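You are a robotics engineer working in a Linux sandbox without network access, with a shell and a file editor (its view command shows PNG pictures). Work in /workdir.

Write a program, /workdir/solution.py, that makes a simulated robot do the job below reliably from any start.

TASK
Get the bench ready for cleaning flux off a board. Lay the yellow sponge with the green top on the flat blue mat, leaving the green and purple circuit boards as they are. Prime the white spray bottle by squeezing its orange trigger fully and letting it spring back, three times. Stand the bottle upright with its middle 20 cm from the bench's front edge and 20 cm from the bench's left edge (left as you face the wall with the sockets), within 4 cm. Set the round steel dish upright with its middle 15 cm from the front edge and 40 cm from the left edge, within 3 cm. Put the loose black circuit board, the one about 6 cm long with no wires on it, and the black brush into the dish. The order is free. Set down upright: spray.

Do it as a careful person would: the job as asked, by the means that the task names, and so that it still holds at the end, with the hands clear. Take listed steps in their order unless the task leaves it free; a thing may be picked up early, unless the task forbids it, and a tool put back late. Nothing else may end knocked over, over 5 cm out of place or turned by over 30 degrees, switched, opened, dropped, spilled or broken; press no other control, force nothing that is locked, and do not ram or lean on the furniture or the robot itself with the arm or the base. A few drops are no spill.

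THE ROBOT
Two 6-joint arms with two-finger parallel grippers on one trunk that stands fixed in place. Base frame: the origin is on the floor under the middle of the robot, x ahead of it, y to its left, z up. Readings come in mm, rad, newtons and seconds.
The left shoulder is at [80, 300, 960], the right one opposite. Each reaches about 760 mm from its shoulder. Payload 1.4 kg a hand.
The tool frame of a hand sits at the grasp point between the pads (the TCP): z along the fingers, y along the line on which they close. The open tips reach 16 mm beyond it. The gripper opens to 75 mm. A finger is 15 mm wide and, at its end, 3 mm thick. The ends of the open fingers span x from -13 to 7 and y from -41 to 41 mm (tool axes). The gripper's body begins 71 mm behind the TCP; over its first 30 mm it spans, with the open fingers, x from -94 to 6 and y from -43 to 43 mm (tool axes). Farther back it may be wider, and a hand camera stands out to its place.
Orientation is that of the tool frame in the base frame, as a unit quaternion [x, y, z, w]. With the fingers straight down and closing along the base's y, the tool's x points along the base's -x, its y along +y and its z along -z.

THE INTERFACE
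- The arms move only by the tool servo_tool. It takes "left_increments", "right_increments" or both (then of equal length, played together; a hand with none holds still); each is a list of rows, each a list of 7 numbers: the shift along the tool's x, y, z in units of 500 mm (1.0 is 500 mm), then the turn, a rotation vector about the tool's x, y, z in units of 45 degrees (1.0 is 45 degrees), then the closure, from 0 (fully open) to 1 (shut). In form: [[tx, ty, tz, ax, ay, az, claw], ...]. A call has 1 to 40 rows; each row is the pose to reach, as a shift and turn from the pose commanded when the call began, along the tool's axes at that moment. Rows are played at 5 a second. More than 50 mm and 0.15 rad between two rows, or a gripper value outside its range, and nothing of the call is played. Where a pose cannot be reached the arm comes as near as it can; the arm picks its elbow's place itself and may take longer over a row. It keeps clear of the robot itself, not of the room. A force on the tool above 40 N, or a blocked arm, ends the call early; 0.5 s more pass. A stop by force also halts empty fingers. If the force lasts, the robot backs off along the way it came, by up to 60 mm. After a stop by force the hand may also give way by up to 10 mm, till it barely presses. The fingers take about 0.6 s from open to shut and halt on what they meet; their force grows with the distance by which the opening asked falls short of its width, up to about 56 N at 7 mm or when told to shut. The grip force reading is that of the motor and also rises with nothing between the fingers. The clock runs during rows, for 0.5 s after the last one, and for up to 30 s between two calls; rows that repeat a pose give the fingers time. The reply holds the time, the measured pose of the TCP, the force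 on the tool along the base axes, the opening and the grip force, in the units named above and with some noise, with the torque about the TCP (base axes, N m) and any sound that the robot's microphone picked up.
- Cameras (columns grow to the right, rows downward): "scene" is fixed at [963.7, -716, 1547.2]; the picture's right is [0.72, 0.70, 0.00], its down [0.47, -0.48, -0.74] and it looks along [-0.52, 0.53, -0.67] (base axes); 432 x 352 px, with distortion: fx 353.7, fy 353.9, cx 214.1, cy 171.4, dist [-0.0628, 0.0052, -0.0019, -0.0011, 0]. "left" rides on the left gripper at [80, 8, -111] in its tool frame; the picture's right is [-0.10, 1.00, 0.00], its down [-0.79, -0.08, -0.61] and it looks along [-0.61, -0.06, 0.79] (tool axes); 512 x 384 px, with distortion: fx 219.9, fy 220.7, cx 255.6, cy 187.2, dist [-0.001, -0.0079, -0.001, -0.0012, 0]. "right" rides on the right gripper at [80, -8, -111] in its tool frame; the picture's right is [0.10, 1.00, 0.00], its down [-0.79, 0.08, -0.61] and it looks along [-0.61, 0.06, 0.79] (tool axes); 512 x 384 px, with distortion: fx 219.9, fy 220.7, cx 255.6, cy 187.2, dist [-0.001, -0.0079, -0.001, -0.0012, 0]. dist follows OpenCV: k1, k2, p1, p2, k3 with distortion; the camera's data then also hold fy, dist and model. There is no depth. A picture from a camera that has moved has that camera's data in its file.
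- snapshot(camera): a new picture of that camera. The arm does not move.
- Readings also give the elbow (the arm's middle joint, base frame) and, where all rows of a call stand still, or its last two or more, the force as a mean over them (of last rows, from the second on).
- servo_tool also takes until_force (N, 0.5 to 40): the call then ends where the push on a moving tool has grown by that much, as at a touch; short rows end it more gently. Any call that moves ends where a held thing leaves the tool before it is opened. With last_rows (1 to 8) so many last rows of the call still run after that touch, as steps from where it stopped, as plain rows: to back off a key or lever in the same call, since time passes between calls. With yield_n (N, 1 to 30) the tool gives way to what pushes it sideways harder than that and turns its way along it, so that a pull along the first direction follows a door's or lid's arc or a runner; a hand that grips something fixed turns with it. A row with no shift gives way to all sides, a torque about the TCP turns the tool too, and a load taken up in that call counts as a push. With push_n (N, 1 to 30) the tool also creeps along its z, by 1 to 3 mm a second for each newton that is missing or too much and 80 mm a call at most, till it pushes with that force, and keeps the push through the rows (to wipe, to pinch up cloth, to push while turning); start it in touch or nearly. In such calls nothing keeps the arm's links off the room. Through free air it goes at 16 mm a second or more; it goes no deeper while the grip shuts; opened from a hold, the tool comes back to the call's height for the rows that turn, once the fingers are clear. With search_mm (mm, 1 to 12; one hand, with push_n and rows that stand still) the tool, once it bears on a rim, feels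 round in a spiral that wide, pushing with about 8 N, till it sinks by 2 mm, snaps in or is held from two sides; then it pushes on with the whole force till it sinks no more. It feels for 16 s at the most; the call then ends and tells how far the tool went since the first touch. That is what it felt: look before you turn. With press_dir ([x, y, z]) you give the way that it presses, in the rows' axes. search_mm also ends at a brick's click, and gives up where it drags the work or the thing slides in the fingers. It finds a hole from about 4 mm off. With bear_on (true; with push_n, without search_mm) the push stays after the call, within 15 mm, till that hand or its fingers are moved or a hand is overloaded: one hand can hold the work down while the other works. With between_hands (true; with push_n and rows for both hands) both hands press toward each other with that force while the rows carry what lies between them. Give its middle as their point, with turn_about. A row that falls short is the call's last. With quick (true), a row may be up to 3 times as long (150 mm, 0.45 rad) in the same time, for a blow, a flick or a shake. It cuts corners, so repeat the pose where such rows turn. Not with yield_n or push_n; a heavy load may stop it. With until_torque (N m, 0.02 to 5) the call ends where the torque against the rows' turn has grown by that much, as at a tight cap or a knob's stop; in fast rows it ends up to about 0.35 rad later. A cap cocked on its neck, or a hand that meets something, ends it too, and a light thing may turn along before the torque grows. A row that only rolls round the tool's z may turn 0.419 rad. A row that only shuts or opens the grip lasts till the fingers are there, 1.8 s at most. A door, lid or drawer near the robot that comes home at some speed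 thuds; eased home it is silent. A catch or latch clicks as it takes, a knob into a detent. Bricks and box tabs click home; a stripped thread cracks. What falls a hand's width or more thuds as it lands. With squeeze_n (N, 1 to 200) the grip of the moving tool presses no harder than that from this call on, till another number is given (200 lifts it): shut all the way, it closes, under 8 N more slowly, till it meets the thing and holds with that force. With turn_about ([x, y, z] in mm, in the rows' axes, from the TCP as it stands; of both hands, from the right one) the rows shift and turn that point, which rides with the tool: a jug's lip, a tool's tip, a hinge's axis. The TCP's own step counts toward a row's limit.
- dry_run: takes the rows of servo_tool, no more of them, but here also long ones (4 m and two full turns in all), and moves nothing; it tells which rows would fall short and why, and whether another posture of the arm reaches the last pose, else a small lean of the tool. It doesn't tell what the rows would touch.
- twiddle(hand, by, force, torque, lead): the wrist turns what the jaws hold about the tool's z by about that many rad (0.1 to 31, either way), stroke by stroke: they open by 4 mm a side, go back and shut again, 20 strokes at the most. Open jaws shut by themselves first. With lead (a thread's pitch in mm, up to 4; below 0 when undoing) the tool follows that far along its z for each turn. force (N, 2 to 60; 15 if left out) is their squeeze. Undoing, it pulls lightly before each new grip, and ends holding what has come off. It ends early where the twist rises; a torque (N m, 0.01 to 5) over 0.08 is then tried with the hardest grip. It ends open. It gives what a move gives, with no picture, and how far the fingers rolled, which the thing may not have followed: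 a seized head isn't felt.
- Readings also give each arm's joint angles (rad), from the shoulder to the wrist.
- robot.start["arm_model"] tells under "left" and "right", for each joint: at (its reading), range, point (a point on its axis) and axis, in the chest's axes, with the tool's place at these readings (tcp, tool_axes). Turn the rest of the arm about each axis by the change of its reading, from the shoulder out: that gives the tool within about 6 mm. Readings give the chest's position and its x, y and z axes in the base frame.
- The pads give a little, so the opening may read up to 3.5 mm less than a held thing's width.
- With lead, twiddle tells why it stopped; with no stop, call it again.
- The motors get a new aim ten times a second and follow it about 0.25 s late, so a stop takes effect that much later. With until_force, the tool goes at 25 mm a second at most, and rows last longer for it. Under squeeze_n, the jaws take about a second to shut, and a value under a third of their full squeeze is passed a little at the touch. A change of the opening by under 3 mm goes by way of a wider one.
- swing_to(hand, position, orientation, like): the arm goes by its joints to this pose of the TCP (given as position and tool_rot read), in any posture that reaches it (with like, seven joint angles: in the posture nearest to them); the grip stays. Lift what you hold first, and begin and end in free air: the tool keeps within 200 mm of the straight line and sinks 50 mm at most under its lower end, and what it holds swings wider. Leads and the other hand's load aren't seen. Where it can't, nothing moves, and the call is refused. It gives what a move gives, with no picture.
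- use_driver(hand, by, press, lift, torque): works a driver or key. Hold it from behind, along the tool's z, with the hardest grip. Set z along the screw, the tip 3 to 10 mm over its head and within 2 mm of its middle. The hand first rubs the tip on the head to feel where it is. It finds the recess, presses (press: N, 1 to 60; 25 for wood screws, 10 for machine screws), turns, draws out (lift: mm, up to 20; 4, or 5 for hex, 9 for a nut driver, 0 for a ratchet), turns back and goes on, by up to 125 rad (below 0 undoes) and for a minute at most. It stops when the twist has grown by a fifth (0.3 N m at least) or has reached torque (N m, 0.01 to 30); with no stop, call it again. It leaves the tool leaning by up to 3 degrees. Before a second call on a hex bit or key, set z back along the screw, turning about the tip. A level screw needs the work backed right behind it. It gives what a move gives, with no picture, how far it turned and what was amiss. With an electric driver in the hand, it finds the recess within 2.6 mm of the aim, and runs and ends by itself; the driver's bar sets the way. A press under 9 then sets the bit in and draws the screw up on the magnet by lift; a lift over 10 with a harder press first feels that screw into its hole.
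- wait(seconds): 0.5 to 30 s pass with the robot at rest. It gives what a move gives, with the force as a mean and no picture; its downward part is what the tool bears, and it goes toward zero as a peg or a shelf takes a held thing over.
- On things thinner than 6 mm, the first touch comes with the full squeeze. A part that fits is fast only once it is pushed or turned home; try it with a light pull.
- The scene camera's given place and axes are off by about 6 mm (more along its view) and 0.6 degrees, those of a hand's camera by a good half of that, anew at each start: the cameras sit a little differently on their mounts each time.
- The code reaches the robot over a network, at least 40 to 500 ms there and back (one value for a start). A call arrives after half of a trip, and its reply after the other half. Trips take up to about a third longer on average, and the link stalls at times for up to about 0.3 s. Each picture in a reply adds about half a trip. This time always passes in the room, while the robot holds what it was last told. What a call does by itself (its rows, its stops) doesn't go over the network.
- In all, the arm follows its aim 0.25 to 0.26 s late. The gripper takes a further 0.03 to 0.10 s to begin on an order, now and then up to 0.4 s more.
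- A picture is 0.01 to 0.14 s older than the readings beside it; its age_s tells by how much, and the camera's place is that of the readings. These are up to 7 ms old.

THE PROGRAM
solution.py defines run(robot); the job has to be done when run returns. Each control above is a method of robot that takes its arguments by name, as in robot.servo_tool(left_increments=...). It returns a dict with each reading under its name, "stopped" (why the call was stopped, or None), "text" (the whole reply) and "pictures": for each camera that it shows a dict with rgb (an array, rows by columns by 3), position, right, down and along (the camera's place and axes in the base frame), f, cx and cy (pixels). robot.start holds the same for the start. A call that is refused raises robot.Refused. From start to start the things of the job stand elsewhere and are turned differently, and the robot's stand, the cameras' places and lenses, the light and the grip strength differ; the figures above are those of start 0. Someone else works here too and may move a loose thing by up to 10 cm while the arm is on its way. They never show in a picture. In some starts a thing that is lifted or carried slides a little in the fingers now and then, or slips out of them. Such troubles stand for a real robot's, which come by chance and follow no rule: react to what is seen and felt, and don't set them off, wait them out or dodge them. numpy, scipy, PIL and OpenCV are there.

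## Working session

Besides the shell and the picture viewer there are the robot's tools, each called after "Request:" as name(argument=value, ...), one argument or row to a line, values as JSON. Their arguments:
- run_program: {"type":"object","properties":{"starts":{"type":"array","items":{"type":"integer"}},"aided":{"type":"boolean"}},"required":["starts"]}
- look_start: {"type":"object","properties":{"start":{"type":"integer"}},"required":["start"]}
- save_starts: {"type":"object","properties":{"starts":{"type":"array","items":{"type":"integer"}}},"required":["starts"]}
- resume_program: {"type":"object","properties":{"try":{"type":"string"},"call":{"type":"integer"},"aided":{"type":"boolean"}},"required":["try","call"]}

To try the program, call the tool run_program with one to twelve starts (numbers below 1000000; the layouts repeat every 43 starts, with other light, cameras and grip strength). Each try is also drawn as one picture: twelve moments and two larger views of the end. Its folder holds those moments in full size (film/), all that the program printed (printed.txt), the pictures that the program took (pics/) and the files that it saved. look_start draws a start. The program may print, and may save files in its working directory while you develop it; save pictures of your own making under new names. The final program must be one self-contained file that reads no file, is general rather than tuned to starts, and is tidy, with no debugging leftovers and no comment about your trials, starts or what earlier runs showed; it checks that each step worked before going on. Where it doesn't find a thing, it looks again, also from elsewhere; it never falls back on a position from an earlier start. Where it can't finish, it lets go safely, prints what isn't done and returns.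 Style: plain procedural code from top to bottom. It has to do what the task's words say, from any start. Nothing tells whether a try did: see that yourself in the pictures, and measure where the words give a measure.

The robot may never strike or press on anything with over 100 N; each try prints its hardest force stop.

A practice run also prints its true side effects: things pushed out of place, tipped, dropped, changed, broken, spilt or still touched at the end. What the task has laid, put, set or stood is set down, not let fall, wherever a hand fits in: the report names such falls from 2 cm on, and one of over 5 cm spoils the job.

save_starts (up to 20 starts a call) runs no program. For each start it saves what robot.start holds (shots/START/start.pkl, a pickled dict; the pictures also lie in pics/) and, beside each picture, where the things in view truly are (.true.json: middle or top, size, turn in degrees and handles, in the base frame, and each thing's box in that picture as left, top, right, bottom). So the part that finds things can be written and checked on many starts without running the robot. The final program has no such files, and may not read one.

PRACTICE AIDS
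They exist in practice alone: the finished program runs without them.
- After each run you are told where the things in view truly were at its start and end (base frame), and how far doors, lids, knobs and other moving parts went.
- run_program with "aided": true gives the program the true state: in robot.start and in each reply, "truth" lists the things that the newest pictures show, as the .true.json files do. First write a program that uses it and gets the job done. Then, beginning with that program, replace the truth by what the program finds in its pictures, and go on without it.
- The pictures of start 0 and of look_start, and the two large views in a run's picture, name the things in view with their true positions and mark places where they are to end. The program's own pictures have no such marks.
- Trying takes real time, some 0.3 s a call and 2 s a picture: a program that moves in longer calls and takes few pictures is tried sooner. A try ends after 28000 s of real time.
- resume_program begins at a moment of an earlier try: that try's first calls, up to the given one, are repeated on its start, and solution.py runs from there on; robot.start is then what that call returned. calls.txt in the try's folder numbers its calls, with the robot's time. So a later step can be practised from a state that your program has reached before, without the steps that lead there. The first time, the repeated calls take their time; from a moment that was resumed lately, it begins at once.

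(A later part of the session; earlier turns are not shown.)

```bash
cd /workdir; wc -l src/* dev/aid.py; cat src/00_head* src/10_kin*
```

```text
   19 src/00_head.py
  123 src/10_kin.py
  207 src/20_move.py
  172 src/30_pic.py
  218 src/40_bench.py
  247 src/50_things.py
  102 src/60_view.py
  266 src/70_plan.py
  190 src/80_do.py
  114 src/90_main.py
   49 dev/aid.py
 1707 total
"""Gets the bench ready for cleaning flux off a board. Lengths are in mm and angles in rad, in the base frame."""
import cv2
import numpy as np
from scipy.ndimage import map_coordinates
from scipy.optimize import least_squares, minimize
from scipy.spatial.transform import Rotation

BENCH = 800.0
MAT_SIZE, MAT_TOP = np.array([260.0, 140.0]), BENCH + 4

# The room that each thing takes, as upright boxes with round corners: place along it, half length, half width, rounding, height.
SHAPES = {"bottle": [(0, 15, 0, 27, 140), (10, 35, 0, 17, 227)], "dish": [(0, 0, 0, 75, 43)], "sponge": [(0, 40, 25, 7, 35)],
          "board": [(0, 26, 14.5, 0, 13)], "brush": [(0, 68, 6, 0, 21)], "green": [(0, 35, 23, 0, 16)], "purple": [(0, 22, 16, 0, 8)]}
MOVABLE = ["bottle", "sponge", "dish", "board", "brush"]
IN_DISH = {"board": 13.0, "brush": 31.0}  # how high above the bench they come to lie in the dish

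S = {}  # the robot, its last reply, what it was last told and all that has been measured


# ---------------------------------------------------------------- the arms

SIDE = {"left": -1.0, "right": 1.0}
Q_LOW = np.array([-2.583, -1.536, 0.035, -1.536, 0.035, -2.059])
Q_HIGH = np.array([3.019, 2.059, 3.054, 1.536, 3.107, 2.059])
UPPER_ARM, FOREARM, FOREARM_BEND = 264.0, np.hypot(245.0, 60.0), np.arctan2(60.0, 245.0)
WRIST = 74.0
TOOL = np.array([44.0, 0.0, 166.3])
DOWN = np.diag([-1.0, 1.0, -1.0])
UP = np.array([0.0, 0.0, 1.0])
OPEN = 75.0
FINGERTIPS = np.array([[6.0, -39.0, 16.0], [6.0, 39.0, 16.0]])
HAND_OUTLINE = [np.array([[6, 37 * s, 16], [6, 41 * s, 16], [8, 60 * s, -55], [8, 63 * s, -74], [-45, 60 * s, -85], [-60, 35 * s, -71]], float)
                for s in (-1, 1)] + [np.array([[8, -60, -68], [8, 60, -68], [-30, 50, -140], [-30, -50, -140]], float)]

# What sets an arm apart from its readings: joint zeros, shift and tilt of its foot, turn and shift of its camera.
ARM_MEAN = np.array([0, 0.022, 0, 0.01, 0, 0, 0, 0, 0, 0, -0.02, 0, 0, 0, 0, 0, 0, 0])
ARM_SPREAD = np.array([0.012, 0.015, 0.015, 0.035, 0.035, 0.04, 8, 6, 4, 0.007, 0.007, 0.007] + [0.005] * 3 + [2.5] * 3)


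def turn(axis, angle):
    """Rotation matrix (or a stack of them) about the base's x, y or z."""
    c, s = np.cos(angle), np.sin(angle)
    i, j = (axis + 1) % 3, (axis + 2) % 3
    R = np.zeros(np.shape(angle) + (3, 3))
    R[..., axis, axis], R[..., i, i], R[..., j, j], R[..., i, j], R[..., j, i] = 1, c, c, -s, s
    return R


def spin(vector):
    return Rotation.from_rotvec(vector).as_matrix()


def heading(angle):
    return turn(2, angle)[..., 0]


def grid(*ranges):
    """All combinations of the given values, as one array for each range."""
    return [values.ravel() for values in np.meshgrid(*ranges, indexing="ij")]


def wrap(angle, period=2 * np.pi):
    return (angle + period / 2) % period - period / 2


def aim(azimuth, tilt, roll=0.0):
    """Tool axes with the fingers leaning from straight down toward the azimuth."""
    return turn(2, azimuth) @ turn(1, -tilt) @ DOWN @ turn(2, roll)


def foot(hand):
    return np.array([60.0, -300.0 * SIDE[hand], 960.0])


def chain(hand, q):
    """TCP, tool axes and points along the arm, for one set of joint angles or for many."""
    q, s = np.asarray(q), SIDE[hand]
    plane = turn(2, s * q[..., 0])
    lower = q[..., 1] + q[..., 2]
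    elbow = foot(hand) + 20.0 * plane[..., 0] + UPPER_ARM * (plane @ turn(1, q[..., 1]))[..., 2]
    knuckle = elbow + FOREARM * (plane @ turn(1, lower - FOREARM_BEND))[..., 2]
    link = plane @ turn(1, lower + q[..., 3] - np.pi)
    wrist = knuckle - WRIST * link[..., 2]
    R = link @ turn(0, -s * (q[..., 4] - np.pi / 2)) @ turn(2, -s * q[..., 5]) @ DOWN
    points = [wrist, wrist + 48 * link[..., 0], (wrist + knuckle) / 2] + [knuckle + (elbow - knuckle) * k / 5 for k in range(6)]
    return wrist + R @ TOOL, R, np.stack(points, -2)


def sag(q):
    """How far the wrist gives under the weight of the hand."""
    bend = np.zeros(np.shape(q))
    bend[..., 3] = -0.01 * np.sin(q[..., 1] + q[..., 2] + q[..., 3] - np.pi)
    return bend


def true_chain(hand, q, arm=None):
    """As chain, with the arm's measured errors put in."""
    arm = S["arm"][hand] if arm is None else arm
    p, R, points = chain(hand, np.asarray(q) + arm[:6] + sag(np.asarray(q)))
    tilt, origin = spin(arm[9:12]), foot(hand)
    return (p - origin) @ tilt.T + origin + arm[6:9], tilt @ R, (points - origin) @ tilt.T + origin + arm[6:9]


def angles(hand, p, R):
    """The inverse of chain, and by how much the arm could still stretch."""
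    s = SIDE[hand]
    w = p - foot(hand) - R @ TOOL
    azimuth = np.arctan2(w[..., 1], w[..., 0])
    M = turn(2, -azimuth) @ R @ DOWN
    pitch = np.arctan2(M[..., 0, 2], M[..., 2, 2])
    r, z = np.hypot(w[..., 0], w[..., 1]) - 20.0 + WRIST * np.sin(pitch), w[..., 2] + WRIST * np.cos(pitch)
    span = np.hypot(r, z)
    bend = np.arccos(np.clip((span ** 2 - UPPER_ARM ** 2 - FOREARM ** 2) / (2 * UPPER_ARM * FOREARM), -1, 1))
    shoulder = np.arctan2(r, z) - np.arctan2(FOREARM * np.sin(bend), UPPER_ARM + FOREARM * np.cos(bend))
    elbow = bend + FOREARM_BEND
    q = [s * azimuth, shoulder, elbow, pitch + np.pi - shoulder - elbow,
         np.pi / 2 + s * np.arcsin(np.clip(M[..., 1, 2], -1, 1)), -s * np.arctan2(M[..., 1, 0], M[..., 1, 1])]
    return np.stack(q, -1), UPPER_ARM + FOREARM - span


def solve(hand, p, R):
    """Joint readings that put the real hand at a pose, and the room that the arm has left there (below 0: none)."""
    arm = S["arm"][hand]
    tilt = spin(arm[9:12])
    q, stretch = angles(hand, foot(hand) + (p - foot(hand) - arm[6:9]) @ tilt, tilt.T @ R)
    q = q - arm[:6] - sag(q)
    return q, np.minimum(stretch, 150 * np.minimum(q - Q_LOW, Q_HIGH - q).min(-1))


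def cramped(q):
    """Whether the arm is folded so far that it comes close to itself."""
    return (q[..., 1] < -0.55) | (q[..., 2] > 2.85)


def joints(hand):
    return np.delete(np.array(S["reply"][hand + "_joint angles"], float), 2)


def hand_pose(hand):
    return true_chain(hand, joints(hand))[:2]
```

```bash
cd /workdir; cat src/20_move*
```

```text
# ---------------------------------------------------------------- moving

FRICTION = np.array([0.002, 0.010, 0.008, 0.006, 0.006, 0.005])  # by how much each joint trails its command


def hand_balls(width):
    """The hand as balls (x, y, z, radius) in the tool frame."""
    balls = [(x, y, -88, 22) for x in (-12, -44, -76) for y in (-28, 0, 28)]
    balls += [(-44, 0, -125, 36), (82, 0, -115, 19), (45, 0, -125, 12), (10, 0, -135, 12)]
    for s in (-1, 1):
        y = s * width / 2
        balls += [(3, y + 2 * s, 12, 4), (-4, y + 2 * s, 12, 4), (1, y + 3 * s, 2, 5), (-13, y + 3 * s, 2, 5),
                  (-2, y + 3 * s, -11, 8), (-22, y + 3 * s, -12, 8), (-6, y + 7 * s, -30, 12), (-36, y + 7 * s, -29, 12),
                  (-8, y + 11 * s, -58, 18), (-38, y + 9 * s, -55, 18), (-58, y + 9 * s, -45, 13), (-76, y + 9 * s, -62, 20)]
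    return np.array(balls, float)


def outside(points, pose, shape):
    """How far points lie outside a rounded box, seen from above."""
    along, half_length, half_width, rounding = shape[:4]
    local = np.abs((points[..., :2] - pose[:2]) @ turn(2, pose[2])[:2, :2] - [along, 0]) - [half_length, half_width]
    return np.linalg.norm(np.maximum(local, 0), axis=-1) + np.minimum(local.max(-1), 0) - rounding


def in_dish(name):
    things = S["things"]
    return name in IN_DISH and name in things and "dish" in things and np.linalg.norm((things[name] - things["dish"])[:2]) < 58


def contents():
    return [name for name in IN_DISH if in_dish(name)]


def gaps(points, but=None, ground=True):
    """Distance of points from the things, the bench, the tools along its back and the robot's own plate."""
    z = points[..., 2]
    gap = np.maximum(points[..., 0] - 165, z - 915)
    if ground:
        gap = np.minimum(gap, z - BENCH)
    if "bench" in S:
        back = (points[..., :2] - S["bench"][:2]) @ heading(S["bench"][2])[:2]
        gap = np.minimum(gap, np.maximum(435 - back, z - BENCH - 55))
        if "bottle" not in S["seen"]:  # it may stand anywhere
            gap = np.minimum(gap, np.maximum(30 - back, z - BENCH - 227))
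    for name, pose in S["things"].items():
        for shape in SHAPES[name] if name != but and not (but == "dish" and in_dish(name)) else []:
            out, up = outside(points, pose, shape), z - BENCH - shape[4] - (IN_DISH[name] if in_dish(name) else 0)
            if name == "dish" and but in IN_DISH:
                out = np.abs(out + 2) - 2
            gap = np.minimum(gap, np.hypot(np.maximum(out, 0), np.maximum(up, 0)) + np.minimum(np.maximum(out, up), 0))
    return gap


def clearance(hand, q, width=OPEN, at=None):
    """The least distance of arm and hand from everything else; at a thing, its fingers may come down to the bench."""
    p, R, arm = true_chain(hand, q)
    balls = hand_balls(width)
    points = p[..., None, :] + balls[:, :3] @ np.swapaxes(R, -1, -2)
    gap = np.minimum(gaps(points, at, False), points[..., 2] - BENCH + 50.0 * (balls[:, 2] > -40) * (at is not None)) - balls[:, 3]
    return np.minimum(gap.min(-1), gaps(arm).min(-1) - 42)


def route(hand, start, goal, margin):
    """Joint angles to pass through so that the arm keeps clear of things, or None."""
    ends = clearance(hand, np.array([start, goal]))

    def free(a, b):
        q = np.linspace(a, b, int(np.abs(b - a).max() / 0.03) + 2)
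        need = np.minimum(ends[0] - 1 + 100 * np.abs(q - start).max(1), ends[1] - 1 + 100 * np.abs(q - goal).max(1))
        return (clearance(hand, q) >= np.minimum(need, margin)).all()

    if free(start, goal):
        return [start, goal]
    rng = np.random.default_rng(0)
    low, high = np.maximum(Q_LOW + 0.05, [-1.3, -0.55, 0.5, -2, 0, -3]), np.minimum(Q_HIGH - 0.05, [1.3, 3, 2.4, 2, 4, 3])
    trees = [[[start]], [[goal]]]
    for k in range(4000):
        mine, other = trees[k % 2], trees[1 - k % 2]
        branch = mine[rng.integers(len(mine))]
        q = np.clip(branch[-1] + rng.normal(0, rng.choice([0.1, 0.3]), 6), low, high)
        if not free(branch[-1], q):
            continue
        mine.append(branch + [q])
        near = min(other, key=lambda path: np.abs(path[-1] - q).sum())
        if free(q, near[-1]):
            whole = mine[-1] + near[::-1] if k % 2 == 0 else near + mine[-1][::-1]
            way, i = [start], 0
            while i < len(whole) - 1:
                i = next(j for j in range(len(whole) - 1, i, -1) if j == i + 1 or free(whole[i], whole[j]))
                way.append(whole[i])
            return way
    return None


def follow(hand, path, **options):
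    """Plays joint angles as rows, leading each joint by its friction. Tells whether they ran to their end."""
    state = S[hand]
    for first in range(0, len(path), 30):
        p0, R0 = state["told"]
        poses = [state["told"]]
        for q in path[first:first + 30]:
            state["lead"] = np.clip(state["lead"] + 2 * (q - state["aim"]), -FRICTION, FRICTION)
            state["aim"] = q
            poses += between(poses[-1], chain(hand, q + state["lead"] + state["trim"])[:2], 49, 0.148)
        rows = [[*(R0.T @ (p - p0) / 500).tolist(), *(Rotation.from_matrix(R0.T @ R).as_rotvec() * 4 / np.pi).tolist(), state["grip"]]
                for p, R in poses[1:41]]
        S["reply"] = S["robot"].servo_tool(**{hand + "_increments": rows}, **options)
        state["told"] = poses[len(rows)]
        if S["reply"]["stopped"]:
            report("stopped:", S["reply"]["stopped"])  # debug
            go_on_from(hand, joints(hand))
            return False
    return True


def go_on_from(hand, q):
    S[hand].update(aim=q, told=chain(hand, q)[:2], lead=np.zeros(6), trim=np.zeros(6))


def swing(hand, q):
    """Commands a pose close by outright, so that the steps which follow start from a known one."""
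    p, R, _ = chain(hand, q)
    try:
        S["reply"] = S["robot"].swing_to(hand=hand, position=p.tolist(), orientation=Rotation.from_matrix(R).as_quat().tolist(),
                                         like=np.insert(q, 2, 0).tolist())
    except S["robot"].Refused:
        q = joints(hand)
    go_on_from(hand, q)


def between(a, b, step, swing):
    """Poses on the straight way from a to b, without a."""
    twist = Rotation.from_matrix(a[1].T @ b[1]).as_rotvec()
    count = int(max(np.linalg.norm(b[0] - a[0]) / step, np.linalg.norm(twist) / swing)) + 1
    return [(a[0] + (b[0] - a[0]) * k / count, a[1] @ spin(twist * k / count)) for k in range(1, count + 1)]


def aimed(hand):
    return true_chain(hand, S[hand]["aim"])[:2]


def straight(hand, p, R=None, step=20.0, **options):
    """Moves the real hand along a straight line."""
    now = aimed(hand)
    path = [solve(hand, *pose)[0] for pose in between(now, (p, now[1] if R is None else R), step, step / 250)]
    return follow(hand, path + path[-1:], **options)


def joint_path(hand, way, step):
    path = []
    for a, b in zip(way, way[1:]):
        p, R, _ = chain(hand, np.linspace(a, b, 21))
        swing = Rotation.from_matrix(np.swapaxes(R[:-1], 1, 2) @ R[1:]).magnitude()
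        count = int(20 * max(np.linalg.norm(np.diff(p, axis=0), axis=1).max(), 330 * swing.max()) / step) + 1
        path += list(np.linspace(a, b, count + 1)[1:]) + [b]
    return path


def travel(hand, q):
    """Takes the empty hand to these joint angles, round whatever stands in the way."""
    way = route(hand, S[hand]["aim"], q, 45.0) or route(hand, S[hand]["aim"], q, 15.0)
    if way is None:
        return False
    S[hand]["trim"] = np.zeros(6)
    if not follow(hand, joint_path(hand, way, 36.0) + [q]):
        return False
    if np.abs(joints(hand) - q).max() > 0.05:
        swing(hand, q)
    return np.abs(joints(hand) - q).max() < 0.08


def settle(hand, within=1.5, tries=4):
    """Adds to the command until the soft joints have brought the hand where it is aimed."""
    state = S[hand]
    for _ in range(tries):
        (p, R), (wanted_p, wanted_R) = hand_pose(hand), aimed(hand)
        if np.linalg.norm(p - wanted_p) < within and Rotation.from_matrix(R.T @ wanted_R).magnitude() < within / 80:
            break
        state["trim"] = np.clip(state["trim"] + state["aim"] - joints(hand), -0.12, 0.12)
        follow(hand, [state["aim"]] * 2)


def set_grip(hand, width, rows=4, **options):
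    """Asks for an opening, with the arm at rest, and gives the opening that is reached."""
    S[hand]["grip"] = float(np.clip(1 - width / OPEN, 0, 1))
    follow(hand, [S[hand]["aim"]] * rows, **options)
    return S["reply"][hand + "_grip_width"]


def park(hand):
    """Folds the arm away to its own side, clear of the bench and of the scene camera's view."""
    s = SIDE[hand]
    q = angles(hand, np.array([200.0, -s * 420, 1060]), aim(-s * 0.7, 0.35))[0]
    return np.abs(joints(hand) - q).max() < 0.05 or travel(hand, q)


def begin(robot):
    S.clear()
    S.update({"robot": robot, "reply": robot.start, "arm": {hand: ARM_MEAN.copy() for hand in SIDE}, "scene": np.zeros(6),
              "eye": np.array(robot.start["pictures"]["scene"]["position"], float), "mount": {}, "things": {}, "seen": set(),
              "seen close": set(), "empty": [], "squeezes": 0, "misses": [], "detours": {}, "urgent": None})
    for hand in SIDE:
        S[hand] = {"grip": 0.0}
        go_on_from(hand, joints(hand))
        make_view(hand, robot.start["pictures"][hand])
```

```bash
cd /workdir; cat src/30_pic* src/40_bench*
```

```text
# ---------------------------------------------------------------- pictures


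def camera_axes(picture):
    u, _, v = np.linalg.svd(np.array([picture["right"], picture["down"], picture["along"]], float).T)
    return u @ v


def make_view(name, picture):
    """A picture with its lens and its camera's given place; a hand's camera is placed in the tool frame."""
    view = {"name": name, "rgb": picture["rgb"].astype(np.float32), "dist": np.array(picture.get("dist", np.zeros(5)), float),
            "K": np.array([[picture["f"], 0, picture["cx"]], [0, picture.get("fy", picture["f"]), picture["cy"]], [0, 0, 1]])}
    place, axes = np.array(picture["position"], float), camera_axes(picture)
    if name in SIDE:
        if name not in S["mount"]:
            p, R, _ = chain(name, joints(name))
            S["mount"][name] = R.T @ (place - p), R.T @ axes
        R = axes @ S["mount"][name][1].T
        view["q"] = angles(name, place - R @ S["mount"][name][0], R)[0]
        place, axes = S["mount"][name]
    view["given"] = place, axes
    view["place"], view["axes"] = camera_pose(view)
    view["covered"] = robot_in(view)
    return view


def robot_in(view):
    """Which pixels show the robot's own arms and hands."""
    covered = np.zeros(view["rgb"].shape[:2], np.uint8)
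    for hand in SIDE:
        p, R, arm = true_chain(hand, view["q"] if hand == view["name"] else joints(hand))
        balls = hand_balls(S["reply"][hand + "_grip_width"])
        points, radii = np.vstack([p + balls[:, :3] @ R.T, arm]), np.r_[balls[:, 3] + 4, np.full(len(arm), 40)]
        if hand == view["name"]:
            inward = np.array([0, (OPEN - S["reply"][hand + "_grip_width"]) / 2, 0])
            for outline, shift in zip(HAND_OUTLINE, (inward, -inward, 0)):
                cv2.fillPoly(covered, [np.round(project(view, p + (outline + shift) @ R.T)).astype(np.int32)], 1)
            covered = grown(covered, 13).astype(np.uint8)
            continue
        depths = (points - view["place"]) @ view["axes"][:, 2]
        for pixel, radius, depth in zip(np.round(project(view, points)).astype(int), radii, depths):
            if depth > radius:
                cv2.circle(covered, tuple(pixel.tolist()), int(view["K"][0, 0] * radius / depth) + 1, 1, -1)
    return covered > 0


def look(name):
    return make_view(name, S["robot"].snapshot(camera=name)["pictures"][name])


def camera_pose(view, error=None):
    place, axes = view["given"]
    if view["name"] == "scene":
        error = S["scene"] if error is None else error
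        return place + axes @ error[3:], axes @ spin(error[:3])
    error = S["arm"][view["name"]] if error is None else error
    p, R, _ = true_chain(view["name"], view["q"], error)
    return p + R @ (place + error[15:18]), R @ axes @ spin(error[12:15])


def project(view, points):
    """Pixels of points in space; what lies behind the camera comes out far outside the picture."""
    X = (np.asarray(points, float) - view["place"]) @ view["axes"]
    depth = np.maximum(X[..., 2], 1e-3)
    x, y = X[..., 0] / depth, X[..., 1] / depth
    k1, k2, p1, p2, k3 = view["dist"]
    r2 = np.minimum(x * x + y * y, 2.5)
    gain = 1 + k1 * r2 + k2 * r2 ** 2 + k3 * r2 ** 3
    tame = x * x + y * y < 2.5
    u = x * gain + tame * (2 * p1 * x * y + p2 * (r2 + 2 * x * x))
    v = y * gain + tame * (p1 * (r2 + 2 * y * y) + 2 * p2 * x * y)
    K = view["K"]
    return np.clip(np.stack([K[0, 0] * u + K[0, 2], K[1, 1] * v + K[1, 2]], -1), -9999, 9999)


def rays(view, pixels):
    """Lines of sight of pixels, in the camera's axes, with depth 1."""
    flat = cv2.undistortPoints(np.asarray(pixels, float).reshape(-1, 1, 2), view["K"], view["dist"]).reshape(-1, 2)
    return np.c_[flat, np.ones(len(flat))]


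def on_level(view, pixels, z):
    d = rays(view, pixels) @ view["axes"].T
    return view["place"] + d * ((z - view["place"][2]) / np.minimum(d[:, 2], -1e-3))[:, None]


def sample(image, pixels):
    at = [pixels[..., 1], pixels[..., 0]]
    if image.ndim == 2:
        return map_coordinates(image, at, order=1, mode="nearest")
    return np.stack([map_coordinates(image[..., k], at, order=1, mode="nearest") for k in range(3)], -1)


def in_sight(view, pixels):
    """Which pixels lie in the picture and are not covered."""
    rows, columns = view["rgb"].shape[:2]
    u, v = np.round(pixels[..., 0]).astype(int), np.round(pixels[..., 1]).astype(int)
    inside = (u >= 1) & (u < columns - 1) & (v >= 1) & (v < rows - 1)
    return inside & ~view["covered"][np.clip(v, 0, rows - 1), np.clip(u, 0, columns - 1)]


def top_view(view, z, low, high, step):
    """The picture laid on a level plane: colours, which of them are seen, and each one's place. Rows run along x."""
    x, y = np.meshgrid(np.arange(low[0], high[0], step), np.arange(low[1], high[1], step), indexing="ij")
    places = np.stack([x, y, np.full(x.shape, z)], -1)
    pixels = project(view, places)
    return sample(view["rgb"], pixels), in_sight(view, pixels), places


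def blobs(mask, least):
    """The connected parts of a mask, the largest first."""
    count, labels, stats, _ = cv2.connectedComponentsWithStats(mask.astype(np.uint8))
    order = 1 + np.argsort(-stats[1:, 4])
    return [labels == k for k in order if stats[k, 4] >= least]


def opened(mask, size):
    return cv2.morphologyEx(mask.astype(np.uint8), cv2.MORPH_OPEN, np.ones((size, size), np.uint8)) > 0


def closed(mask, size):
    return cv2.morphologyEx(mask.astype(np.uint8), cv2.MORPH_CLOSE, np.ones((size, size), np.uint8)) > 0


def grown(mask, size):
    return cv2.dilate(mask.astype(np.uint8), np.ones((size, size), np.uint8)) > 0


def box_of(points):
    """Middle and direction (x, y, yaw) of the smallest rectangle round points, and its length and width."""
    (x, y), (a, b), angle = cv2.minAreaRect(np.ascontiguousarray(points[:, :2], np.float32))
    yaw = np.radians(angle) + (np.pi / 2 if b > a else 0)
    return np.array([x, y, wrap(yaw, np.pi)]), max(a, b), min(a, b)


def corners(pose, size, z):
    signs = np.array([[1, 1], [-1, 1], [-1, -1], [1, -1]])
    return np.c_[pose[:2] + (signs * size / 2) @ turn(2, pose[2])[:2, :2].T, np.full(4, z)]


def edge_points(view, image, a, b, inner, reach, count=12):
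    """Pixels near the line from a to b where the image brightens most sharply on the way out from the inner point."""
    line = np.linspace(a, b, count + 2)[1:-1]
    along = (b - a) / np.linalg.norm(b - a)
    outward = np.cross(along, UP) * np.sign(np.cross(along, UP) @ (a - inner))
    middle = project(view, line)
    tangent = project(view, line + along) - middle
    normal = tangent[:, ::-1] * [1, -1] / (np.linalg.norm(tangent, axis=1)[:, None] + 1e-9)
    normal *= np.sign((normal * (project(view, line + outward) - middle)).sum(1))[:, None]
    steps = np.arange(-reach - 1.5, reach + 1.6, 0.25)
    across = middle[:, None] + steps[:, None] * normal[:, None]
    slope = 4 * np.gradient(sample(image, across), axis=1)
    found = []
    for k in np.flatnonzero(in_sight(view, across).all(1)):
        j = slope[k].argmax()
        if 6 <= j < len(steps) - 6 and slope[k, j] > 6:
            weight = np.maximum(slope[k, j - 5:j + 6] - 0.4 * slope[k, j], 0)
            found.append(weight @ across[k, j - 5:j + 6] / weight.sum())
    return np.reshape(found, (-1, 2))


def hue_of(rgb):
    """Hue (degrees), saturation and brightness."""
    hsv = cv2.cvtColor(np.ascontiguousarray(rgb, np.float32), cv2.COLOR_RGB2HSV)
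    return hsv[..., 0], hsv[..., 1], hsv[..., 2]


def mat_blue(rgb):
    hue, saturation, value = hue_of(rgb)
    return (hue > 180) & (hue < 228) & (saturation > 0.16) & (value > 45)


# ---------------------------------------------------------------- the bench, the mat and the arms' errors


def find_mat(view):
    """The mat's middle and direction, or None."""
    rgb, seen, places = top_view(view, MAT_TOP, (250, -600), (1000, 600), 2.0)
    for blob in blobs(opened(mat_blue(rgb) & seen, 5), 3000):
        pose, length, width = box_of(places[blob])
        if abs(length - MAT_SIZE[0]) < 25 and abs(width - MAT_SIZE[1]) < 25:
            return pose
    return None


def rim_strength(view, places, outward):
    """How much places look like the bench's dark rim, and which of them are seen."""
    gray = np.log(view["rgb"].mean(2) + 10)
    inside, on, outside = [sample(gray, project(view, places + k * outward)) for k in (-7, 0, 7)]
    sharp = np.abs(inside + outside - 2 * on) + 0.5 * np.abs(inside - outside)
    seen = in_sight(view, project(view, places))
    return np.minimum(sharp * (inside > on), 0.35) * seen, seen


def find_front(view, mat):
    """A point on the bench's front edge, just left of the mat, and the direction toward the bench's back; or None."""
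    best, found = 0.1, None
    for yaw in np.radians(np.arange(-12, 12.1, 0.5)):
        back, left = heading(yaw), heading(yaw + np.pi / 2)
        starts = np.r_[mat[:2], BENCH] + 150 * left - np.arange(100, mat[0] - 200, 2.0)[:, None] * back
        strength, seen = rim_strength(view, starts[:, None] - np.linspace(0, 750, 90)[:, None] * left, -back)
        score = strength.sum(1) / np.maximum(seen.sum(1), 45)
        if score.max() > best:
            best, found = score.max(), np.r_[starts[score.argmax(), :2], yaw]
    return found


def find_corner(views):
    """Where the front edge ends and a second edge runs back from it, in all views together; or None."""
    back, left = heading(S["bench"][2]), heading(S["bench"][2] + np.pi / 2)
    starts = on_bench(0, 100) + np.arange(0, 700, 2.0)[:, None] * left
    front = np.sum([rim_strength(view, starts, -back) for view in views], 0)
    front = front[0] / np.maximum(front[1], 1)
    side = np.sum([rim_strength(view, starts[:, None] + np.linspace(5, 400, 60)[:, None] * back, left) for view in views], (0, 3))
    side = side[0] / np.maximum(side[1], 60)
    score = [side[k] * (front[k - 30:k].mean() - front[k:k + 30].mean()) for k in range(30, len(starts) - 30)]
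    return np.r_[starts[30 + np.argmax(score), :2], S["bench"][2]] if max(score) > 0.005 else None


def on_bench(from_front, from_left, bench=None):
    bench = S["bench"] if bench is None else bench
    return np.r_[bench[:2], BENCH] + from_front * heading(bench[2]) + from_left * heading(bench[2] - np.pi / 2)


def guide_lines(mat, bench, eye):
    """The mat's four edges as they stand out against the bench from the eye, and the bench's front and left edge."""
    a = corners(mat, MAT_SIZE, MAT_TOP)
    lines = np.stack([a, np.roll(a, -1, 0)], 1)
    middles = lines.mean(1)
    lines[((middles - a.mean(0)) * (eye - middles))[:, :2].sum(1) > 0, :, 2] = BENCH + 1
    ends = [on_bench(0, 1000, bench), on_bench(0, 0, bench), on_bench(450, 0, bench)]
    return np.concatenate([lines, [ends[:2], ends[1:]]])


def trace_guides(view, reach):
    """For each guide line, the lines of sight to points on it."""
    smooth = cv2.GaussianBlur(view["rgb"], (0, 0), 0.6)
    lines = guide_lines(S["mat"], S["bench"], view["place"])
    inner = np.r_[S["mat"][:2], BENCH]
    found = [edge_points(view, smooth[..., 0], a, b, inner, reach) for a, b in lines[:4]]
    found += [edge_points(view, -smooth.mean(2), a, b, inner, reach, 24) for a, b in lines[4:]]
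    return [rays(view, pixels) if len(pixels) >= 3 else np.zeros((0, 3)) for pixels in found]


def find_fingertips(views):
    """Lines of sight to the two open fingertips, which stay dark in all pictures of a hand's camera."""
    bright = np.sort([view["rgb"].mean(2) for view in views], 0)[-2:].mean(0)
    rows, columns = bright.shape
    band = bright[int(0.36 * rows):int(0.55 * rows), int(0.3 * columns):int(0.7 * columns)]
    level = 0.55 * np.percentile(band, 8) + 0.45 * np.percentile(band, 60)
    place, axes = views[0]["given"]
    own = dict(views[0], place=place, axes=axes)
    tips = []
    for u, v in np.round(project(own, FINGERTIPS)).astype(int):
        patch = cv2.resize(bright[v - 12:v + 12, u - 12:u + 12], None, fx=4, fy=4, interpolation=cv2.INTER_LINEAR)
        dark = blobs(patch < level, 100)
        if not dark:
            tips.append([u, v])
            continue
        row, column = np.nonzero(dark[0])
        tips.append([u - 12.375 + column[row < row.min() + 8].mean() / 4, v - 12.5 + row.min() / 4])
    return rays(own, tips)


def adjust(views, tips, misfit):
    """Finds the errors of arms and cameras and the places of mat and bench that fit all views best."""
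    start = np.concatenate([S["arm"]["left"], S["arm"]["right"], S["scene"], S["mat"], S["bench"]])
    mean = np.concatenate([ARM_MEAN, ARM_MEAN, np.zeros(6), S["mat"], S["bench"]])
    spread = np.concatenate([ARM_SPREAD, ARM_SPREAD, [0.007] * 3 + [3, 3, 6], [30, 30, 0.1] * 2])
    part = {"left": slice(0, 18), "right": slice(18, 36), "scene": slice(36, 42)}
    known = {}

    def residuals(scaled):
        x = mean + scaled * spread
        out = []
        for k, view in enumerate(views):
            error = x[part[view["name"]]]
            key = (k, error.tobytes(), x[42:].tobytes())
            if key not in known:
                off = misfit(view, *camera_pose(view, error), x[42:45], x[45:48])
                known[key] = off / (1 + off ** 2) ** 0.3
            out.append(known[key])
        for hand, sight in tips.items():
            error, (place, axes) = x[part[hand]], S["mount"][hand]
            X = (FINGERTIPS - place - error[15:18]) @ axes @ spin(error[12:15])
            out.append(500 * (X / X[:, 2:] - sight)[:, :2].ravel())
        return np.concatenate(out + [scaled])

    x = mean + spread * least_squares(residuals, (start - mean) / spread, ftol=1e-4, max_nfev=20).x
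    S["arm"], S["scene"], S["mat"], S["bench"] = {"left": x[:18], "right": x[18:36]}, x[36:42], x[42:45], x[45:48]
    for view in views:
        view["place"], view["axes"] = camera_pose(view)


def guide_misfit(view, place, axes, mat, bench):
    """How far (pixels) the traced points lie from their guide lines."""
    lines = guide_lines(mat, bench, view["place"])
    normals = np.cross(lines[:, 0] - place, lines[:, 1] - place) @ axes
    normals *= view["K"][0, 0] / np.hypot(normals[:, 0], normals[:, 1])[:, None]
    return np.concatenate([sights @ normal for sights, normal in zip(view["guides"], normals)])


def patch_misfit(view, place, axes, mat, bench):
    """How far (in steps of 4 pixels) the outline of the blue patch lies from that of the mat."""
    X = (corners(mat, MAT_SIZE, MAT_TOP) - place) @ axes
    ways = turn(2, np.arange(4) * np.pi / 4)[:, :2, 0].T
    wanted, found = X[:, :2] / X[:, 2:] @ ways, view["patch"][:, :2] @ ways
    return np.r_[wanted.max(0) - found.max(0), wanted.min(0) - found.min(0)] * view["K"][0, 0] / 4


def calibrate(scene, views):
    """Fits the errors of arms and cameras to views of the mat and the bench's edges. Tells whether that worked."""
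    tips = {hand: find_fingertips([view for view in views if view["name"] == hand]) for hand in SIDE}
    views = [scene] + views
    whole = []
    for view in views:
        view["place"], view["axes"] = camera_pose(view)
        outline = project(view, corners(S["mat"], MAT_SIZE, MAT_TOP))
        near = cv2.fillPoly(np.zeros(view["rgb"].shape[:2], np.uint8), [np.round(outline).astype(np.int32)], 1) > 0
        parts = [blob for blob in blobs(opened(mat_blue(view["rgb"]), 3), near.sum() / 3) if (blob & near).any()]
        if parts and in_sight(view, outline).all():
            view["patch"] = rays(view, np.argwhere(parts[0])[:, ::-1])
            whole.append(view)
    adjust(whole, tips, patch_misfit)
    for reach, edges in ((8, 5), (4, 5), (3, 6)):
        if edges == 6:
            corner = find_corner(views)
            if corner is None:
                return False
            S["bench"] = corner
        for view in views:
            view["place"], view["axes"] = camera_pose(view)
            view["guides"] = trace_guides(view, min(reach, 4) if view is scene else reach)[:edges]
        adjust(views, tips, guide_misfit)
    for hand in SIDE:
        off = np.concatenate([guide_misfit(v, v["place"], v["axes"], S["mat"], S["bench"]) for v in views if v["name"] == hand])
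        report("calibration", hand, len(off), np.median(np.abs(off)).round(2), np.percentile(np.abs(off), 90).round(2))  # debug
        if len(off) < 120 or np.median(np.abs(off)) > 0.8:
            return False
    return True


def survey_poses(hand, blank, seed):
    """Joint angles, far apart from each other, from which the hand's camera sees the whole mat or the bench's front."""
    rng = np.random.default_rng(seed)
    mat = corners(S["mat"], MAT_SIZE + 10, MAT_TOP)
    front = np.array([on_bench(0, k) for k in ((-230, -100, 30) if hand == "left" else (400, 550, 700))])
    pools = [[], []]
    for _ in range(6000):
        p = rng.uniform([230, foot(hand)[1] - 330, 870], [680, foot(hand)[1] + 200 + 130 * (hand == "right"), 1050])
        R = aim(rng.uniform(-1.2, 1.2), rng.uniform(-0.1, 1.1), rng.uniform(-1.3, 1.3))
        q, room = solve(hand, p, R)
        if room < 10 or R[2, 2] > -0.4 or cramped(q):
            continue
        view = dict(blank, q=q)
        view["place"], view["axes"] = camera_pose(view)
        for pool, marks in zip(pools, (mat, front)):
            X = (marks - view["place"]) @ view["axes"]
            u, v = X[:, 0] / np.maximum(X[:, 2], 1), X[:, 1] / np.maximum(X[:, 2], 1)
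            framed = (X[:, 2] > 50) & (X[:, 2] < 600) & (np.abs(u) < 1.0) & (v > -0.72) & (v < -0.2 + 0.7 * np.maximum(np.abs(u) - 0.3, 0))
            if framed.all() and len(pool) < 60 and clearance(hand, q) > 45 and not hidden(view["place"], marks):
                pool.append(q)
    chosen = []
    for pool, count in zip(pools, (5, 3)):
        for _ in range(min(count, len(pool))):
            chosen.append(max(pool, key=lambda q: min([np.abs(q - other).sum() for other in chosen], default=q[1])))
    return sorted(chosen, key=lambda q: q[5])


def hidden(eye, marks):
    """Whether the bottle stands between the eye and any of the marks."""
    if "bottle" not in S["things"]:
        return False
    way = np.linspace(eye, np.vstack([marks, marks.mean(0)]), 40).reshape(-1, 3)
    return ((np.linalg.norm(way[:, :2] - S["things"]["bottle"][:2], axis=1) < 60) & (way[:, 2] < BENCH + 235)).any()


def survey(seed):
    """Both hands look at the mat and the bench's edges, and the errors of arms and cameras are fitted to that."""
    views = []
    for hand in SIDE:
        own = [look(hand)]
        for q in survey_poses(hand, own[0], seed):
            if travel(hand, q):
                own.append(look(hand))
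        park(hand)
        views += own
    return calibrate(look("scene"), views)
```

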